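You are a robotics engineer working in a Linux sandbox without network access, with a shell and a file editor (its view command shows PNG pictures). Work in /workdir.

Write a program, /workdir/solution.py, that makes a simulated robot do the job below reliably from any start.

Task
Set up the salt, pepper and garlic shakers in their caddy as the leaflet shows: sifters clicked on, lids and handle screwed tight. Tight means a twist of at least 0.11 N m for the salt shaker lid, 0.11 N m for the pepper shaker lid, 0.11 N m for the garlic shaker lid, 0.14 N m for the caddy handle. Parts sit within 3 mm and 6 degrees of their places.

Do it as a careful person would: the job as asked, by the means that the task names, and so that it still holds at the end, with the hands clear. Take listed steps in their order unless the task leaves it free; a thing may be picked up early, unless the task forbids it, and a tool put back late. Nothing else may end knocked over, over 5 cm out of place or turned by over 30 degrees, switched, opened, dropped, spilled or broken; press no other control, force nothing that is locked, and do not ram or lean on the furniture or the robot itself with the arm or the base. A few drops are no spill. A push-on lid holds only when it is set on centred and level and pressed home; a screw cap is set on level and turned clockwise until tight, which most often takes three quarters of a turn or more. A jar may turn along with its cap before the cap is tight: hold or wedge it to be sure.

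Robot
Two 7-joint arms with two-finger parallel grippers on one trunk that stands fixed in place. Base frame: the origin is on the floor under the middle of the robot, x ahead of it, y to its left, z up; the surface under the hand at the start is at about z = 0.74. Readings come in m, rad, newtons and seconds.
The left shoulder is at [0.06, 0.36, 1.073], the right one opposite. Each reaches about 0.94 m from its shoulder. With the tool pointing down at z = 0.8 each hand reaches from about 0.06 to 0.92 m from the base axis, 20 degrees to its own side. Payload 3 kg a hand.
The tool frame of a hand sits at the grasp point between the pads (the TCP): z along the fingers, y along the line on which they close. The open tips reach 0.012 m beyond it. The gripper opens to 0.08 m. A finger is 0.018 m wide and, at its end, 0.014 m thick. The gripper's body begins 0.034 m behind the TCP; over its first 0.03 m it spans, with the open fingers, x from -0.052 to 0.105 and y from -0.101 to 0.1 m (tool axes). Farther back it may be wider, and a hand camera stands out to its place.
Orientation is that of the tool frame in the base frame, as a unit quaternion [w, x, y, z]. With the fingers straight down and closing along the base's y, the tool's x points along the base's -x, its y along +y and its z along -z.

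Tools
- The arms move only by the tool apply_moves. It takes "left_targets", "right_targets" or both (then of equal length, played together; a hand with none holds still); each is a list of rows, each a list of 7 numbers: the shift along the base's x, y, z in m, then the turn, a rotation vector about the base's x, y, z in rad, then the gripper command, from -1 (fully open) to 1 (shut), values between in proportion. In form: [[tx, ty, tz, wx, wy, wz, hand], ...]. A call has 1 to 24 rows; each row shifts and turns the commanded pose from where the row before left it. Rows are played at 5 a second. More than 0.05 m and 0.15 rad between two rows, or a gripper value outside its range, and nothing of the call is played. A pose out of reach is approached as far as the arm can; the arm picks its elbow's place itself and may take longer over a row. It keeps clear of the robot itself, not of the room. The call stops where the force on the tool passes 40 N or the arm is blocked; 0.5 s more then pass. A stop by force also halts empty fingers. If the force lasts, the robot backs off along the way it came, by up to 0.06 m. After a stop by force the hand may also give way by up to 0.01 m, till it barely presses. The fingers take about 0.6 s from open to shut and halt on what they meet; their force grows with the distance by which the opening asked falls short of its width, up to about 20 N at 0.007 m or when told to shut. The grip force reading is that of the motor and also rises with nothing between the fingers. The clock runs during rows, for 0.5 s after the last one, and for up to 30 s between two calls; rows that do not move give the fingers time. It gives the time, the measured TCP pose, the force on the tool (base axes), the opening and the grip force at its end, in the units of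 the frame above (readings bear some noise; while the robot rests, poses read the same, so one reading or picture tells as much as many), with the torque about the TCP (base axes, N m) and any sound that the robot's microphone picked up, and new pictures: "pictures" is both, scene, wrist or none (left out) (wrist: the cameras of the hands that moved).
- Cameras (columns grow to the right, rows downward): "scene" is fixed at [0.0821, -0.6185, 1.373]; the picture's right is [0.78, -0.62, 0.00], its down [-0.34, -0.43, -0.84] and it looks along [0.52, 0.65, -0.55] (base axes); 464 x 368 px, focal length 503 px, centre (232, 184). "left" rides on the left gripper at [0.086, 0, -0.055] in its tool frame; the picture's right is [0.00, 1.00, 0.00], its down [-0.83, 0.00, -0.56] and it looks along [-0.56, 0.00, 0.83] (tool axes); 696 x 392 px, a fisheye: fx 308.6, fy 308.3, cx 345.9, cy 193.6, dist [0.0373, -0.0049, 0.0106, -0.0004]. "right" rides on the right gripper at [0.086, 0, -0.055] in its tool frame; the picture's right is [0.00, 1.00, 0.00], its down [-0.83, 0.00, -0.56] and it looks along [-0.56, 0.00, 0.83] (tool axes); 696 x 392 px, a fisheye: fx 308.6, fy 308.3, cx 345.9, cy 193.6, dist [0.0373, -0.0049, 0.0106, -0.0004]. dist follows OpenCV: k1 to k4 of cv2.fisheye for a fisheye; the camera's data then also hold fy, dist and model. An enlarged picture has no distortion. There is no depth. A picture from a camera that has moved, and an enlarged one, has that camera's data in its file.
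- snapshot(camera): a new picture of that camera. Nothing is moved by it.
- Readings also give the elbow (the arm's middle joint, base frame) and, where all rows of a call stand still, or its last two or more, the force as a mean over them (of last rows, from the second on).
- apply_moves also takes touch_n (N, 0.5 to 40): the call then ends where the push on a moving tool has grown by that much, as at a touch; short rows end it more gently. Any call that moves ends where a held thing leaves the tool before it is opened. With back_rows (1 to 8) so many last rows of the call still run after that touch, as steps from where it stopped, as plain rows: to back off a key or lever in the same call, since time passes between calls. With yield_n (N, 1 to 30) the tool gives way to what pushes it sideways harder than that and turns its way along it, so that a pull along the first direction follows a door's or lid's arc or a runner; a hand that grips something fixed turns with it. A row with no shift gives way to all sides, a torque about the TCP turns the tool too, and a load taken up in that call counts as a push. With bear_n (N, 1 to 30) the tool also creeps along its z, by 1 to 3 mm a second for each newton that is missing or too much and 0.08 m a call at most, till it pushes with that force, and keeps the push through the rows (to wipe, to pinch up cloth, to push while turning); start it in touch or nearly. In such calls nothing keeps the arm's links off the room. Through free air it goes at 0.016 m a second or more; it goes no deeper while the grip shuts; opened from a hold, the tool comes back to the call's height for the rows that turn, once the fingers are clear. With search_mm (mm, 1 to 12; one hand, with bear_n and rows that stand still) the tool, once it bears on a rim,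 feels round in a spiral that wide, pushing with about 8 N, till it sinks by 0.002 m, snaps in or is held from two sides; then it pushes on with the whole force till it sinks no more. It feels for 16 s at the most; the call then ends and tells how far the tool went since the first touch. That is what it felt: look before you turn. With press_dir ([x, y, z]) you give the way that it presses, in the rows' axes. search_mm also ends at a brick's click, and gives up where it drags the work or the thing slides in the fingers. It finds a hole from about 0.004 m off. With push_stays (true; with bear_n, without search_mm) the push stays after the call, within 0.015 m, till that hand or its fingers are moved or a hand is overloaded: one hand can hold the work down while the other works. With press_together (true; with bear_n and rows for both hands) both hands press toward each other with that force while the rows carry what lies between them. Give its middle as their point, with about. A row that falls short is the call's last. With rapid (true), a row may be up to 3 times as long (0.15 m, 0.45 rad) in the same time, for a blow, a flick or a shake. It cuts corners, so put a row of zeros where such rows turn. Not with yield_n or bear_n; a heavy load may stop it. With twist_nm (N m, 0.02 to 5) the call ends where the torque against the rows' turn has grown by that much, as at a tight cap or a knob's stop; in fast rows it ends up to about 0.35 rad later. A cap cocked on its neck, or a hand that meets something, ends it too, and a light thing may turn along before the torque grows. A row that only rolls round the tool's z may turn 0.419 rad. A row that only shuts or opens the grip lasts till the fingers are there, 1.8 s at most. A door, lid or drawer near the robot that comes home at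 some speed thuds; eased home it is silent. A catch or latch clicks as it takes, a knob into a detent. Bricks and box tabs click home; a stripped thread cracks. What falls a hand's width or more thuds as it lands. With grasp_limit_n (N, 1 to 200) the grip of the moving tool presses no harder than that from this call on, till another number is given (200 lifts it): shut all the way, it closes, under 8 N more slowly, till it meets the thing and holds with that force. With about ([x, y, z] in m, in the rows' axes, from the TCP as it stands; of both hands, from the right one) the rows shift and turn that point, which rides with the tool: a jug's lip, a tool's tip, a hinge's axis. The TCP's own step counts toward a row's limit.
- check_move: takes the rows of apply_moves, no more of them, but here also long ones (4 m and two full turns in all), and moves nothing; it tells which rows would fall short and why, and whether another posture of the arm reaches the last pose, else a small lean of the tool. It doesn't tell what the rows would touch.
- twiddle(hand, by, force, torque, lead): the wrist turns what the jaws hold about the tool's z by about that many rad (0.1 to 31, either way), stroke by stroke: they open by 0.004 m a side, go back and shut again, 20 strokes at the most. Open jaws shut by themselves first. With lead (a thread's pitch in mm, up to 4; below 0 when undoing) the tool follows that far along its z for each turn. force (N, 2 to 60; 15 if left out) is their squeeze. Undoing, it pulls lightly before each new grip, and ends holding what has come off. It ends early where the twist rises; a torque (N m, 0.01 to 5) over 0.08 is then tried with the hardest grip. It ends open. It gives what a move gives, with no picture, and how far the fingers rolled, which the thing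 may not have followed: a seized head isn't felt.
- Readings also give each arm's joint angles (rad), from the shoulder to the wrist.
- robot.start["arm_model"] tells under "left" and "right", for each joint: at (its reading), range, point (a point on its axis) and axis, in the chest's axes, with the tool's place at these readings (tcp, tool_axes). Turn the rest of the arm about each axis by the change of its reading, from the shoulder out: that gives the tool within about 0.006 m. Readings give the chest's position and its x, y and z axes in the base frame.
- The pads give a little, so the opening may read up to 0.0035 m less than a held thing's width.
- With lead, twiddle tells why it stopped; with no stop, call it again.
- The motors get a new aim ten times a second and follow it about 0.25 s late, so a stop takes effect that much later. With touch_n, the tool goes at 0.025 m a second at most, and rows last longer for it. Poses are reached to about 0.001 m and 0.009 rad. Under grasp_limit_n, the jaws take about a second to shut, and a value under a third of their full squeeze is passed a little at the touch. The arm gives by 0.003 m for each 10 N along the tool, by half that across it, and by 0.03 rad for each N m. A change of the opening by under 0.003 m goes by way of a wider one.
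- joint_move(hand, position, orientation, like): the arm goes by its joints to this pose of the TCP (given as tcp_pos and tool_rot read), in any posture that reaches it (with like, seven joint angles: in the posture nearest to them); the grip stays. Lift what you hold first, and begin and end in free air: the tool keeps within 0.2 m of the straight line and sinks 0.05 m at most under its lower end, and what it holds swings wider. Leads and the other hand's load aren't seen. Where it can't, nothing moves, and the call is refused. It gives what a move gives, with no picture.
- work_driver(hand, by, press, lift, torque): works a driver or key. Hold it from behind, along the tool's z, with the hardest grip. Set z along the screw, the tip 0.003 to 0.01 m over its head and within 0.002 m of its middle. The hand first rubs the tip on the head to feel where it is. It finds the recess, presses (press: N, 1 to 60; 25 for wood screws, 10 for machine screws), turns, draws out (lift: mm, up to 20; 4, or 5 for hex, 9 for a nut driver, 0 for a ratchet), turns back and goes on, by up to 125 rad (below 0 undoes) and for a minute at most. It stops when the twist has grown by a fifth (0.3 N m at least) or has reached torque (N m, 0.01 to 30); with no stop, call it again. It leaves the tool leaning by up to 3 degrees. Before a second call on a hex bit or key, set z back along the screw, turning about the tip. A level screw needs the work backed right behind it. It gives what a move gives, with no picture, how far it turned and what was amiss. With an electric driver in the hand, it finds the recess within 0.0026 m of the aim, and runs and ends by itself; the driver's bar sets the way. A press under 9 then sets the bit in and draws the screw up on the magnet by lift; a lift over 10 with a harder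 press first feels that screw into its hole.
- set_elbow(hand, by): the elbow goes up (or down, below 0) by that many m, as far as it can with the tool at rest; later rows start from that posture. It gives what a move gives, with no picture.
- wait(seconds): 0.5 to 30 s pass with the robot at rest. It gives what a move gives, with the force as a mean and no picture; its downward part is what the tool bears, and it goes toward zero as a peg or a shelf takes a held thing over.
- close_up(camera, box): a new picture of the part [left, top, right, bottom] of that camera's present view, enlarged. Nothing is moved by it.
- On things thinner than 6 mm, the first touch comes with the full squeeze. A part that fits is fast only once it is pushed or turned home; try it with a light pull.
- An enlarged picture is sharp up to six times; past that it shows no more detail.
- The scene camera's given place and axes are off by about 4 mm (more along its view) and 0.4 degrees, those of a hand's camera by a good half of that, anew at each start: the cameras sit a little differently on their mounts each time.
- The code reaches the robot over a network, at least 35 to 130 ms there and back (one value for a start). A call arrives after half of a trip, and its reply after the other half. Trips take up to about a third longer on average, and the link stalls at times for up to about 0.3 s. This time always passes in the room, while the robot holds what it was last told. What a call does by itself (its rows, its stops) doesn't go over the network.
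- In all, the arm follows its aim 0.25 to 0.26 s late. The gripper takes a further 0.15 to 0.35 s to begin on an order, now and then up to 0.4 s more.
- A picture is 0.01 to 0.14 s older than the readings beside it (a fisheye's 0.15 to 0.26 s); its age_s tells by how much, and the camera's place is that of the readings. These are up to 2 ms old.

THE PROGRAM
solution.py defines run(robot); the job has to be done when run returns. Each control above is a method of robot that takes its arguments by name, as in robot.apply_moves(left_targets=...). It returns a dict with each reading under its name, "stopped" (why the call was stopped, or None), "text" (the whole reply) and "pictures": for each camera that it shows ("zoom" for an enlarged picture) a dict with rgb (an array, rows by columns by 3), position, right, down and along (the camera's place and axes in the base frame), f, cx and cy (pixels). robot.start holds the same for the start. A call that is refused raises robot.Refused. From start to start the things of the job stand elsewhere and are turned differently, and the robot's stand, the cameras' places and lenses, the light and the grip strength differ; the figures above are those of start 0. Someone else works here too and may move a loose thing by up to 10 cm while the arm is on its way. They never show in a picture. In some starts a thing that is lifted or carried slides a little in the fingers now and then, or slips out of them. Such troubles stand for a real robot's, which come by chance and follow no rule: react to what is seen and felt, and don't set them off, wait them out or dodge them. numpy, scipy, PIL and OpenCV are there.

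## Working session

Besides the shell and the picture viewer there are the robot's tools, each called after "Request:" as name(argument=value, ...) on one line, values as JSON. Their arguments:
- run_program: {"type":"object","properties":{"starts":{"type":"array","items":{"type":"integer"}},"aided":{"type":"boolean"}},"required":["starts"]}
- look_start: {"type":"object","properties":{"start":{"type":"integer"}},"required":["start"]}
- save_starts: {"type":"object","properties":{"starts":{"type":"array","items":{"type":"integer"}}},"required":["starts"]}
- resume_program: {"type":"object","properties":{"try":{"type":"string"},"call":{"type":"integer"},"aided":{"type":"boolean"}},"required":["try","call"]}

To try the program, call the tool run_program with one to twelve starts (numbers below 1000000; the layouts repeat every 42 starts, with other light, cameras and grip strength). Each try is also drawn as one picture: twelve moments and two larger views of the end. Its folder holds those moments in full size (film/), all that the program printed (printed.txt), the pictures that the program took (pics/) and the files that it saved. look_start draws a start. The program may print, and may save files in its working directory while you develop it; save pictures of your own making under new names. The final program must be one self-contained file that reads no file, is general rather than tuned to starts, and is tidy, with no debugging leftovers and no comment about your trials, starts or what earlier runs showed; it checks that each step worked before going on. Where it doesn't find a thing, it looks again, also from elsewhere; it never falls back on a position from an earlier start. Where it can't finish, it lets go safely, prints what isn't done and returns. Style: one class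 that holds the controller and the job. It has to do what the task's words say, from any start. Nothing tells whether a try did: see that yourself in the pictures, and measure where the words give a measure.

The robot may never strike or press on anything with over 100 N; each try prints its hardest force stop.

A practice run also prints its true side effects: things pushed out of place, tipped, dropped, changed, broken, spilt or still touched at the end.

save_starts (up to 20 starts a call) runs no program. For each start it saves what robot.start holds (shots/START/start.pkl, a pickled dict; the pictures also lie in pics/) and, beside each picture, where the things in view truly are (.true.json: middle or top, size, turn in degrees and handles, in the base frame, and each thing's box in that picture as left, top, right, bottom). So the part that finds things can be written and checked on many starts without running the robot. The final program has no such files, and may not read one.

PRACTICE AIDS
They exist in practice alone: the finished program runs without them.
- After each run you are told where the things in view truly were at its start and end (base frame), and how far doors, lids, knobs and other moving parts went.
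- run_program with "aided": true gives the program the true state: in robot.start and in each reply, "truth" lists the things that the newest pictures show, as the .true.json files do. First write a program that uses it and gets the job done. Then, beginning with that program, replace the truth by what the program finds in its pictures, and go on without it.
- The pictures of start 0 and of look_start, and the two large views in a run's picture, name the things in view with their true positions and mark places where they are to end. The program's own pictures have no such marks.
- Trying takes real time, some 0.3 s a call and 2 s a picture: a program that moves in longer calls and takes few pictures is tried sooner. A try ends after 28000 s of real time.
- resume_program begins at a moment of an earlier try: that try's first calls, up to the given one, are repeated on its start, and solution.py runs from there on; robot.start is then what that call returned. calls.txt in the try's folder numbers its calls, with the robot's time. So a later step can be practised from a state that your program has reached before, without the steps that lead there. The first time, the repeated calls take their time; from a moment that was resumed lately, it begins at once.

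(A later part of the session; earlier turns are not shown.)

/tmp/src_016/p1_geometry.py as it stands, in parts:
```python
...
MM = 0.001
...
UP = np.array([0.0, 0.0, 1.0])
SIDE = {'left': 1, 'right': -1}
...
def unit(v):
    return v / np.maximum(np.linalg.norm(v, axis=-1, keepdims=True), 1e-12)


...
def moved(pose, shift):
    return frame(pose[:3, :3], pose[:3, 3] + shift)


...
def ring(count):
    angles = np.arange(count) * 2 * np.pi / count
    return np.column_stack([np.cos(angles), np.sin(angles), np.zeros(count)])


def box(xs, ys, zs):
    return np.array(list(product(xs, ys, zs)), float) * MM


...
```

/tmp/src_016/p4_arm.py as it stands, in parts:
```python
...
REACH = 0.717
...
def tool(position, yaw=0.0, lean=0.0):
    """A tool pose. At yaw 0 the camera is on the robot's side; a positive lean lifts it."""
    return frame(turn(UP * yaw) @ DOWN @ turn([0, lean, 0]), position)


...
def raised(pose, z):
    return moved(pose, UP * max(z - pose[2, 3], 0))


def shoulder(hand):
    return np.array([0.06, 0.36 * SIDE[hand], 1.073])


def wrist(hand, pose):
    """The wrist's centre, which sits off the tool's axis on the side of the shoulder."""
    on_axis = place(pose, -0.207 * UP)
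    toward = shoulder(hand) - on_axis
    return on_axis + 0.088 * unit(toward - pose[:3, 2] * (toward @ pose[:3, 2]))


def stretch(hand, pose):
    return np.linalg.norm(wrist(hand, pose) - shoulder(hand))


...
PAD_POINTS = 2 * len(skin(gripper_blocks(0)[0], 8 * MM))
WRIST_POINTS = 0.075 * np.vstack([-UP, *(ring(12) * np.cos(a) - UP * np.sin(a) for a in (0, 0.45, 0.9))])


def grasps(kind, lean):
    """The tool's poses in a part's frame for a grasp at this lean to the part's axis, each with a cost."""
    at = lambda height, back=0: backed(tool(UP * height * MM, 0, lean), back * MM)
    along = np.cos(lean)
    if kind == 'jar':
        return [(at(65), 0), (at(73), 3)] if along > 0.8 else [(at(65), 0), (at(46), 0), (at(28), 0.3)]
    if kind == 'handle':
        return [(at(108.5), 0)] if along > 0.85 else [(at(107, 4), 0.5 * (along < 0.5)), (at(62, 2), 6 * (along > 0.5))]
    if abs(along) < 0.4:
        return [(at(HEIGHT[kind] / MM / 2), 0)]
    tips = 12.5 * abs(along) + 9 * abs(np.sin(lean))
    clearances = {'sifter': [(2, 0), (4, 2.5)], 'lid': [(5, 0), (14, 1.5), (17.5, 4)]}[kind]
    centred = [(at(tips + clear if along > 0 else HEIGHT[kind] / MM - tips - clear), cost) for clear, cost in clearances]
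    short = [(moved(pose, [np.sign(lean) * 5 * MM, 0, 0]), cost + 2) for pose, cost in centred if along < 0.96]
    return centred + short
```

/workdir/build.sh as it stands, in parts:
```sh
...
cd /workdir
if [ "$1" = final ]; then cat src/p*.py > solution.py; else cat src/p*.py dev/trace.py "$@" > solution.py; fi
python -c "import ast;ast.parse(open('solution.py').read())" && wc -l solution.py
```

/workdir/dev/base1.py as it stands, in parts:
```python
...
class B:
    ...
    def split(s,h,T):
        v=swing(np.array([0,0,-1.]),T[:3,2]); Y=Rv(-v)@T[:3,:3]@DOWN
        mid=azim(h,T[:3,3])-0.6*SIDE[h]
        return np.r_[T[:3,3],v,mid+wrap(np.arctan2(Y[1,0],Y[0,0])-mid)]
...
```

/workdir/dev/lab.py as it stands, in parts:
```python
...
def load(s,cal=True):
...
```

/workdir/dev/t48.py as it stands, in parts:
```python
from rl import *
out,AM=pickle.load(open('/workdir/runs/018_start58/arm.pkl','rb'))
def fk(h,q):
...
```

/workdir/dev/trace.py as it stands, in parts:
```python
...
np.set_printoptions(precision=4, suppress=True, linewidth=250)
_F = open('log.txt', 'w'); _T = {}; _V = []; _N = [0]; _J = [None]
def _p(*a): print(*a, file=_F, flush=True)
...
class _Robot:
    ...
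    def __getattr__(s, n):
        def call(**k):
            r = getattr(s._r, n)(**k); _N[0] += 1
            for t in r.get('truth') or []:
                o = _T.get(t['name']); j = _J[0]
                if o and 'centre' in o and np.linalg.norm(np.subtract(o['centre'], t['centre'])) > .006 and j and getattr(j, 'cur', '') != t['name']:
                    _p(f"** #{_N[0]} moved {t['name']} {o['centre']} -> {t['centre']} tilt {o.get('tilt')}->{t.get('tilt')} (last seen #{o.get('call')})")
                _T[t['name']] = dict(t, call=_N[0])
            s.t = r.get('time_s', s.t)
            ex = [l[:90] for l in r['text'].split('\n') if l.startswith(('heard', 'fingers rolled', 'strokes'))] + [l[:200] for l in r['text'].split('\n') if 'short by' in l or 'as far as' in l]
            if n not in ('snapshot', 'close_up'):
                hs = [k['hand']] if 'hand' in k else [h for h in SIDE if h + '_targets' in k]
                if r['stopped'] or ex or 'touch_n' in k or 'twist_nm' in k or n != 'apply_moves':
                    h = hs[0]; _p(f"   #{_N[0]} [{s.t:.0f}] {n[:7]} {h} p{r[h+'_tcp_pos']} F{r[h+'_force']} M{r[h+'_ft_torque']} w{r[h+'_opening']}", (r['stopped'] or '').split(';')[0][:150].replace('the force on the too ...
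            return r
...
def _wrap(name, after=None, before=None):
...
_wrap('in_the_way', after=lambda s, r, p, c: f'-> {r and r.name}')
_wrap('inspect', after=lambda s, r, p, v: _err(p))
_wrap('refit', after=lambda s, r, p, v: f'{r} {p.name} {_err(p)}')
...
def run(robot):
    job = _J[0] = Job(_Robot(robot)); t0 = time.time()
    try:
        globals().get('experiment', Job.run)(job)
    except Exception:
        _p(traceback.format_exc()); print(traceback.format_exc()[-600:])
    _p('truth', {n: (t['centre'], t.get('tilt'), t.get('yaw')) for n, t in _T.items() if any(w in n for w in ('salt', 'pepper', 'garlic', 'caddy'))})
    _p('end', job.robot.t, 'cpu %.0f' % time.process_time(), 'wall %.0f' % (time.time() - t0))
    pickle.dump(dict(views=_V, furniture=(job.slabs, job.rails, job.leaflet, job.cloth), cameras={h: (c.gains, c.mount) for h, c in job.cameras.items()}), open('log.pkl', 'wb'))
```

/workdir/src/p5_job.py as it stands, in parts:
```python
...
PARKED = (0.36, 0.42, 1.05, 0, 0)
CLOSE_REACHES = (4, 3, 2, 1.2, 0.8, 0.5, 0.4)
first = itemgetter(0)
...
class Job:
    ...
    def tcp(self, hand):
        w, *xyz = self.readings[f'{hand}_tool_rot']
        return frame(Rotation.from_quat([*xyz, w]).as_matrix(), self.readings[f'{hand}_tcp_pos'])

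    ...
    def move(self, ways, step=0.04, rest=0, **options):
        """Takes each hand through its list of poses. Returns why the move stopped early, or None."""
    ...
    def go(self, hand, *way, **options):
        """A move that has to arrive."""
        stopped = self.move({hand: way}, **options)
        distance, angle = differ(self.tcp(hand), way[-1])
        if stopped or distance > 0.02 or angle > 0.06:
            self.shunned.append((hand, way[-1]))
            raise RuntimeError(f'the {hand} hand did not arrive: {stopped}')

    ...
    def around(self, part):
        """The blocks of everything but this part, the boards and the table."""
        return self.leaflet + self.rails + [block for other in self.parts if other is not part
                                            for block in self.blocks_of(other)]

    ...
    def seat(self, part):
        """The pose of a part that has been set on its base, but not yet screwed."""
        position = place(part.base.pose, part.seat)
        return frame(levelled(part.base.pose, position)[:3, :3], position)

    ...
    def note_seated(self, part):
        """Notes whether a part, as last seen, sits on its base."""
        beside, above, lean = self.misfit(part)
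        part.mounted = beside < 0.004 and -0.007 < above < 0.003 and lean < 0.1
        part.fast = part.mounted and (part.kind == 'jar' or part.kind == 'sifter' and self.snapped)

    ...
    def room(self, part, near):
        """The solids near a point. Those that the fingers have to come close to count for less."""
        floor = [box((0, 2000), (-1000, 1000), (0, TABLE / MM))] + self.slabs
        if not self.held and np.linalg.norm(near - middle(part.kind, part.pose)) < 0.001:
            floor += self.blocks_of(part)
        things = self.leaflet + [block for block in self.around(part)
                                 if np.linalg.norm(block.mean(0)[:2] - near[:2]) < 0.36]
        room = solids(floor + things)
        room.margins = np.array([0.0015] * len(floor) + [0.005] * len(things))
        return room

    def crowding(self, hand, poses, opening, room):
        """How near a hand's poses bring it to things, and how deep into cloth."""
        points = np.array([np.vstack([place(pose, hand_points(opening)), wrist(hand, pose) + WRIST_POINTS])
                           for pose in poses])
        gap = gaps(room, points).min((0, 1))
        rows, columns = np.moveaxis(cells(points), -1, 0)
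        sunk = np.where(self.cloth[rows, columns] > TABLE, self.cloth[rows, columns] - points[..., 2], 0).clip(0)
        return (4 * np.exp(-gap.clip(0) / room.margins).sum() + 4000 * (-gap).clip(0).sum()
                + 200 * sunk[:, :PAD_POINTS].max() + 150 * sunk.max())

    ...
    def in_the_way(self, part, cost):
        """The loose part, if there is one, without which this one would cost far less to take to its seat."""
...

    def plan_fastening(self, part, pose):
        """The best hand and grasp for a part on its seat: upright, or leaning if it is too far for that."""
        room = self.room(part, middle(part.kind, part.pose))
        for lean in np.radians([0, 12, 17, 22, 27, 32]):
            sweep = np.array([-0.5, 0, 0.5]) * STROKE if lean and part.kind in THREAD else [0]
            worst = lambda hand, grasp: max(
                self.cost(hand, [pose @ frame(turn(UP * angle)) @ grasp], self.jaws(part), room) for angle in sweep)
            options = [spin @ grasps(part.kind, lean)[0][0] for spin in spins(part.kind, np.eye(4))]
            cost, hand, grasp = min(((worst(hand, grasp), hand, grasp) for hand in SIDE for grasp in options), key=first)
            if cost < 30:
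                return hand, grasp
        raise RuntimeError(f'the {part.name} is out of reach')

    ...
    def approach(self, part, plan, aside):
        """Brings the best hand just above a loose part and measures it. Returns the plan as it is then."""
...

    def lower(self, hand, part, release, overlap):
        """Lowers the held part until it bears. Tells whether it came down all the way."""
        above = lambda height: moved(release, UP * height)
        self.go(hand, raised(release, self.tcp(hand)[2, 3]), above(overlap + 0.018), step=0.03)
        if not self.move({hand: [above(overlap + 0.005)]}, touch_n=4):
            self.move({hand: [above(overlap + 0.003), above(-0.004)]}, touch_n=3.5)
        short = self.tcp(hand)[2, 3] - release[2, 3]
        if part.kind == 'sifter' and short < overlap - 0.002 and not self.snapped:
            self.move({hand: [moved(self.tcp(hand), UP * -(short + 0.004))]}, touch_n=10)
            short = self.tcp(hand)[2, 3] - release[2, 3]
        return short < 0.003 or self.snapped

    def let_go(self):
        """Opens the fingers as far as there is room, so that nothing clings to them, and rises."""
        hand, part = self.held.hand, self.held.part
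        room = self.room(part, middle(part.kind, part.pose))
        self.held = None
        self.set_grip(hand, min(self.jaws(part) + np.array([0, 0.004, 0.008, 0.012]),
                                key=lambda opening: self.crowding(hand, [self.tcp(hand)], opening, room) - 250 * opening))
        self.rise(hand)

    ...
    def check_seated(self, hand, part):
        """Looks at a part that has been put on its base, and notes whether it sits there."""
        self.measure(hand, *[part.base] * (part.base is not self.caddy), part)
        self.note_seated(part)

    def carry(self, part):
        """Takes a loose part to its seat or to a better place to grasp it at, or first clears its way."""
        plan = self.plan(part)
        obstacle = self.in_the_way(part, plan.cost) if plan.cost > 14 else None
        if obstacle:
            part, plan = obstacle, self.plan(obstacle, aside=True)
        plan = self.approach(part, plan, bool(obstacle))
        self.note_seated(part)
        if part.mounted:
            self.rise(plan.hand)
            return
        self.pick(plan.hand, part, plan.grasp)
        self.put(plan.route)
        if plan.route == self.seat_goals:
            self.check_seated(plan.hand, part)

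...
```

View /workdir/v/a.png

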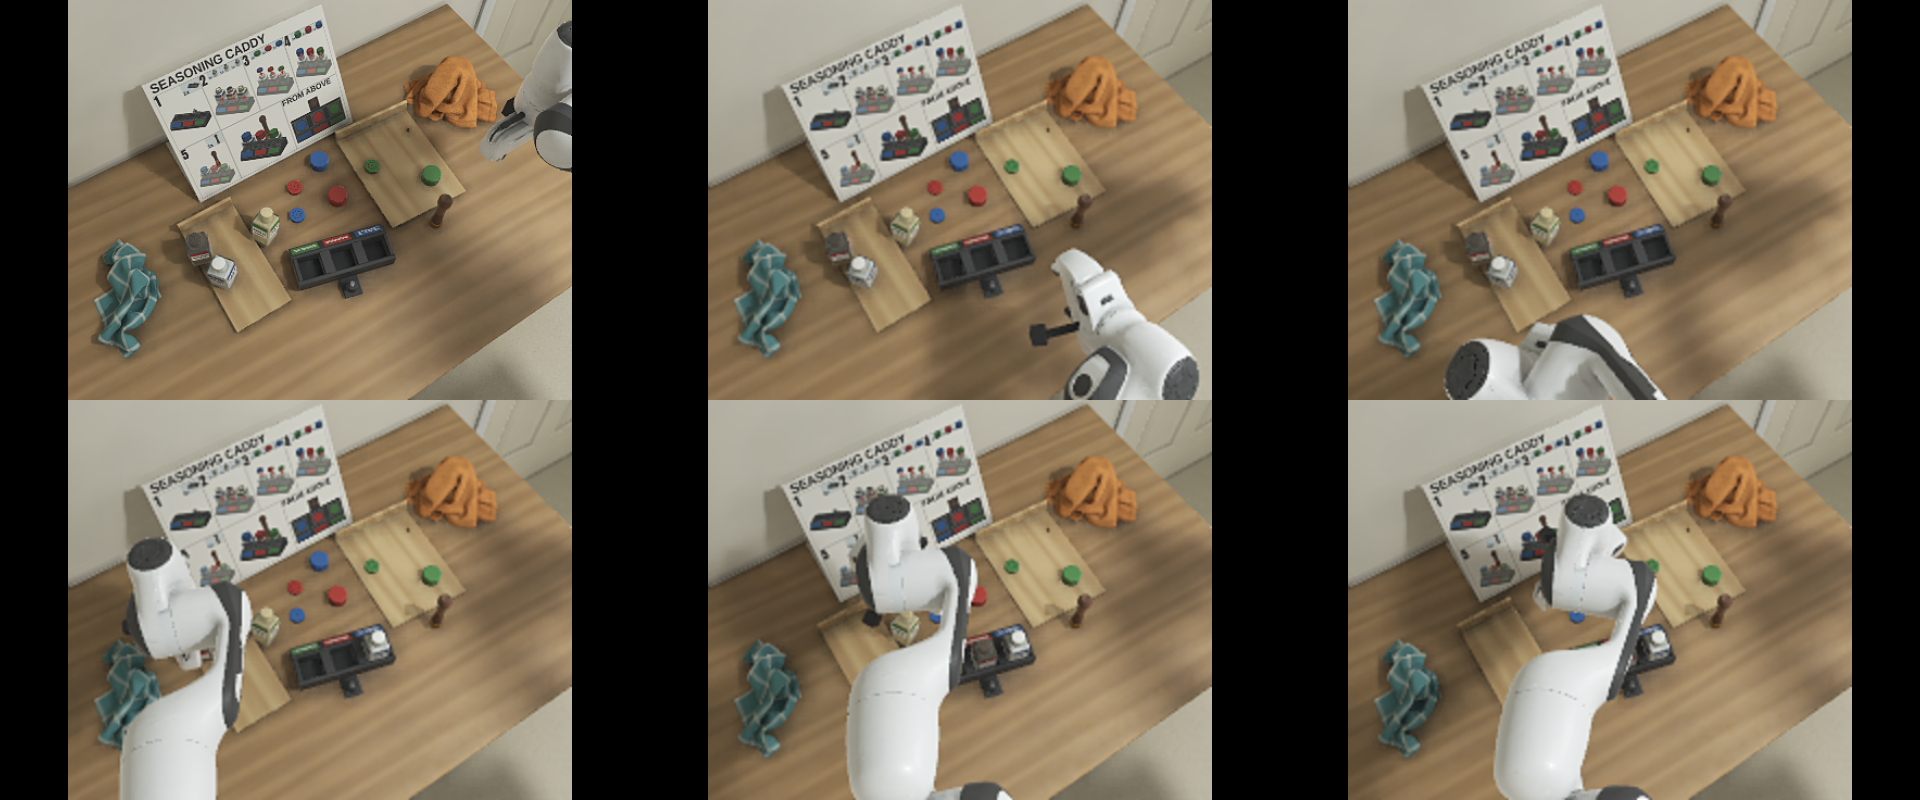

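```bash
cd /workdir && python - <<'E'
import pickle,numpy as np
out,AM=pickle.load(open('/workdir/runs/018_start58/arm.pkl','rb'))
print([ (h[0],round(el[1],2),round(el[2],2)) for h,ok,P,T,q,el in out if abs(el[1])>.45])
p='src/p4_arm.py'; s=open(p).read()
old=s[s.index("WRIST_POINTS ="):s.index("def grasps")]
new='''FOREARM = MM * np.vstack([ring(12)[:7, [0, 2, 1]] * [60, 0, -60] + [x, y, 0]
                          for x, y in [*product([0], range(-55, 126, 36)), (50, 110), (100, 100)]])


def forearm_points(hand, pose):
    """Points under the wrist and the forearm, which bulges toward the other arm."""
    centre = wrist(hand, pose)
    back = unit(shoulder(hand) - centre)
    left = unit(np.cross(pose[:3, 2], back))
    return centre + FOREARM @ [back, -SIDE[hand] * left, np.cross(left, back)]


'''
open(p,'w').write(s.replace(old,new))
p='src/p5_job.py'; s=open(p).read()
s=s.replace("wrist(hand, pose) + WRIST_POINTS])","forearm_points(hand, pose)])")
s=s.replace('''CLOSE_REACHES =''','''WALLS = [box((0, 2000), (590 * side, 2000 * side), (0, 2000)) for side in SIDE.values()]
CLOSE_REACHES =''')
s=s.replace('''        things = self.leaflet + [block for block in self.around(part)
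                                 if np.linalg.norm(block.mean(0)[:2] - near[:2]) < 0.36]''','''        things = WALLS + self.leaflet + [block for block in self.around(part)
                                         if np.linalg.norm(block.mean(0)[:2] - near[:2]) < 0.4]''')
s=s.replace('''    def plan_fastening(self''','''    def soon_barred(self):
        """A far part, if there is one, that would be much harder to take with the shakers in the caddy."""
        jars = self.stages[0]
        poses = [jar.pose for jar in jars]
        for part in self.parts[4:]:
            if part.lost or min(stretch(hand, tool(part.pose[:3, 3])) for hand in SIDE) < REACH:
                continue
            now = self.plan(part, aside=True).cost
            for jar in jars:
                jar.pose = moved(self.seat(jar), UP * 0.011)
            later = self.plan(part, aside=True).cost
            for jar, pose in zip(jars, poses):
                jar.pose = pose
            if later > now + 3:
                return part
        return None

    def plan_fastening(self''')
old=s[s.index("        plan = self.plan(part)\n        obstacle"):s.index("        self.note_seated(part)\n        if part.mounted:\n            self.rise")]
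new='''        plan = self.plan(part)
        other = self.soon_barred() if part.kind == 'jar' else None
        if not other and plan.cost > 14:
            other = self.in_the_way(part, plan.cost)
        if other:
            part, plan = other, self.plan(other, aside=True)
        plan = self.approach(part, plan, bool(other))
'''
s=s.replace(old,new).replace('''"""Takes a loose part to its seat or to a better place to grasp it at, or first clears its way."""''','''"""Takes a loose part to its seat or to a better place to grasp it at, or first moves another."""''')
old=s[s.index("    def lower(self"):s.index("    def let_go(self")]
new='''    def lower(self, hand, part, release, overlap):
        """Lowers the held part, and again a little aside if it meets a rim. Tells whether it came all the way."""
        short = lambda: self.tcp(hand)[2, 3] - release[2, 3]
        self.go(hand, raised(release, self.tcp(hand)[2, 3]), moved(release, UP * (overlap + 0.018)), step=0.03)
        for aside in (0, *ring(5)[[0, 2, 4, 1, 3]] * 1.2 * MM):
            above = lambda height: moved(release, aside + UP * height)
            if not self.move({hand: [above(overlap + 0.005)]}, touch_n=4):
                self.move({hand: [above(overlap + 0.003), above(-0.004)]}, touch_n=3.5)
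            if short() < overlap - 0.001 and not self.snapped and (short() > 0.003 or part.kind == 'sifter'):
                self.move({hand: [above(-0.004)]}, touch_n=10 if part.kind == 'sifter' else 6)
            if short() < 0.003 or self.snapped:
                return True
            if not overlap or abs(short() - overlap) > 0.004:
                break
            self.go(hand, moved(self.tcp(hand), UP * 0.005))
        return False

'''
s=s.replace(old,new)
open(p,'w').write(s)
p='dev/trace.py'; s=open(p).read()
s=s.replace("            s.t = r.get('time_s', s.t)\n","""            s.t = r.get('time_s', s.t)
            for h in SIDE:
                if h + '_elbow' in r: _E[h] = max(_E[h], abs(r[h + '_elbow'][1]))
""").replace("_J = [None]","_J = [None]; _E = dict(left=0, right=0)").replace("'wall %.0f' % (time.time() - t0))","'wall %.0f' % (time.time() - t0), 'elbow %.2f %.2f' % tuple(_E.values()))")
s=s.replace("_wrap('inspect'","_wrap('soon_barred', after=lambda s, r: r and r.name)\n_wrap('inspect'").replace(".split(';')[0][:150]",".split(';')[0][:130]")
open(p,'w').write(s)
E
./build.sh; cat dev/t21.py
```

```text
[('r', -0.51, 1.26), ('r', -0.61, 1.28), ('r', -0.48, 1.37)]
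1727 solution.py
# offline planner test on recorded surveys
from lab import *
import sys
for f in sorted(glob.glob('/workdir/src/p[45]*.py')): exec(compile(open(f).read(),f,'exec'))
import os
def job(s):
    j=Job(SimpleNamespace(start={'left_tool_rot':[0,0,1,0],'right_tool_rot':[0,0,1,0],'left_tcp_pos':[.5,.3,1],'right_tcp_pos':[.5,-.3,1]})); f=f'/tmp/job{s}.pkl'
    if not os.path.exists(f):
        log,T,M=load(s); V=[l['view'] for l in log if l['tag']=='survey']
        j.leaflet=find_leaflet(V); j.slabs,j.rails=find_boards(V); j.cloth=cloth_heights(V); j.find(V,j.parts,.3)
        pickle.dump((j.leaflet,j.slabs,j.rails,j.cloth,[p.pose for p in j.parts]),open(f,'wb'))
    j.leaflet,j.slabs,j.rails,j.cloth,P=pickle.load(open(f,'rb'))
    for p,q in zip(j.parts,P): p.pose=q; p.lost=False
    return j
for s in map(int,sys.argv[1:] if __name__=='__main__' else []):
    j=job(s)
    print('start',s)
    for p0 in j.pending():
        for k in range(4):
            t0=time.time(); p=p0
            pl=j.plan(p); ob=j.in_the_way(p,pl.cost) if pl.cost>14 else None
            if ob: print('   aside',ob.name,'for',p.name,round(pl.cost,1)); p=ob; pl=j.plan(p,True)
            if pl.hand is None: print('  no way',p.name); break
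            h,g,route=pl.hand,pl.grasp,pl.route
            Tt=p.pose@g; room=j.room(p,middle(p.kind,p.pose)); room.hiding=j.hiding(p); c=j.grasp_cost(h,p,p.pose,g,room); t1=time.time()-t0
            c2,rel=j.best_release(h,p,g,route(p))
            if c+c2>6 or route!=j.seat_goals or abs(g[2,0])>.3: print(f"  {p.name:18s} t{np.degrees(tilt(p.pose)):3.0f} {h:5s} {route.__name__:14s} h{g[2,3]*1e3:.0f} r{np.hypot(*g[:2,3])*1e3:.0f} lam{np.degrees(np.arctan2(-g[2,0],-g[2,2])):4.0f} lean{np.degrees(leaning(Tt)):3.0f} st{stretch(h,Tt):.3f} pick {c:.1f} put {c2:.1f} lean{np.degrees(leaning(rel)):3.0f} at{rel[:2,3]} {t1:.1f}s")
            p.pose=rel@np.linalg.inv(g)
            if route==j.seat_goals:
                p.mounted=True
                if p.kind!='jar':
                    h,g=j.plan_fastening(p,j.seat(p)); Tt=j.seat(p)@g
                    if leaning(Tt)>.01: print('   fasten',p.name,h,np.degrees(leaning(Tt)).round(),twist(h,Tt).round(2),stretch(h,Tt).round(3))
                break
```

```bash
cd /workdir && sed -i 's/pl=j.plan(p); ob=j.in_the_way(p,pl.cost) if pl.cost>14 else None/pl=j.plan(p); ob=(j.soon_barred() if p.kind=="jar" else None) or (j.in_the_way(p,pl.cost) if pl.cost>14 else None)/; s/for k in range(4):/for k in range(8):/' dev/t21.py && (OMP_NUM_THREADS=1 python dev/t21.py 16 34 > /tmp/a.txt 2>&1 & OMP_NUM_THREADS=1 python dev/t21.py 35 11 41 > /tmp/b.txt 2>&1; wait; cat /tmp/a.txt /tmp/b.txt | cut -c1-150)
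```

```text
start 16
   aside pepper sifter for salt shaker 2.1
  pepper sifter      t  0 left  standing_goals h17 r0 lam -30 lean 30 st0.712 pick 6.9 put 2.1 lean 30 at[0.4  0.04] 16.0s
   aside salt shaker lid for salt shaker 2.1
  salt shaker lid    t  0 right standing_goals h20 r5 lam -38 lean 38 st0.713 pick 4.2 put 1.4 lean 38 at[0.4151 0.2209] 13.9s
start 34
  garlic shaker      t 90 left  lying_goals    h46 r0 lam  90 lean  0 st0.529 pick 1.2 put 2.2 lean  0 at[ 0.42 -0.1 ] 12.1s
  garlic shaker      t 90 left  standing_goals h65 r0 lam  38 lean 52 st0.572 pick 2.0 put 1.2 lean 38 at[ 0.42 -0.1 ] 0.8s
  garlic sifter      t  0 right standing_goals h16 r0 lam  -0 lean  0 st0.698 pick 4.4 put 0.9 lean  0 at[0.44 0.02] 14.8s
   fasten garlic sifter left 12.0 -1.96 0.707
  garlic shaker lid  t  0 right seat_goals     h20 r0 lam  23 lean 22 st0.461 pick 1.2 put 3.7 lean 22 at[0.8219 0.0258] 4.9s
   fasten garlic shaker lid left 12.0 -2.14 0.705
start 35
   aside caddy handle for garlic shaker 37.5
  caddy handle       t  0 right standing_goals h108 r0 lam   7 lean  7 st0.684 pick 1.2 put 0.6 lean  8 at[ 0.52 -0.14] 25.4s
  garlic shaker      t  0 right seat_goals     h65 r0 lam  23 lean 22 st0.706 pick 2.3 put 1.7 lean 22 at[ 0.8327 -0.0197] 14.4s
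  salt shaker        t 90 left  lying_goals    h46 r0 lam -98 lean  8 st0.619 pick 1.2 put 2.1 lean  8 at[0.5  0.14] 17.3s
  salt shaker        t 90 right standing_goals h65 r0 lam  38 lean 52 st0.519 pick 2.1 put 1.2 lean 38 at[0.52 0.24] 14.9s
   fasten garlic sifter right 12.0 2.28 0.716
  pepper sifter      t  0 right seat_goals     h16 r0 lam   7 lean  8 st0.713 pick 11.8 put 2.3 lean  8 at[ 0.7607 -0.0194] 14.3s
   fasten garlic shaker lid right 17.0 2.08 0.703
start 11
  pepper shaker lid  t  0 right standing_goals h29 r5 lam -30 lean 30 st0.717 pick 14.4 put 1.1 lean 30 at[ 0.4817 -0.0953] 2.2s
start 41
  pepper sifter      t  0 left  seat_goals     h17 r0 lam -23 lean 22 st0.708 pick 6.8 put 2.8 lean 22 at[ 0.7163 -0.0159] 3.0s
  caddy handle       t 90 right lying_goals    h62 r2 lam -90 lean  0 st0.505 pick 1.0 put 2.9 lean  0 at[ 0.4795 -0.06  ] 3.0s
  caddy handle       t 90 left  standing_goals h110 r3 lam  45 lean 45 st0.435 pick 2.3 put 1.4 lean 45 at[0.5386 0.0224] 5.2s
```

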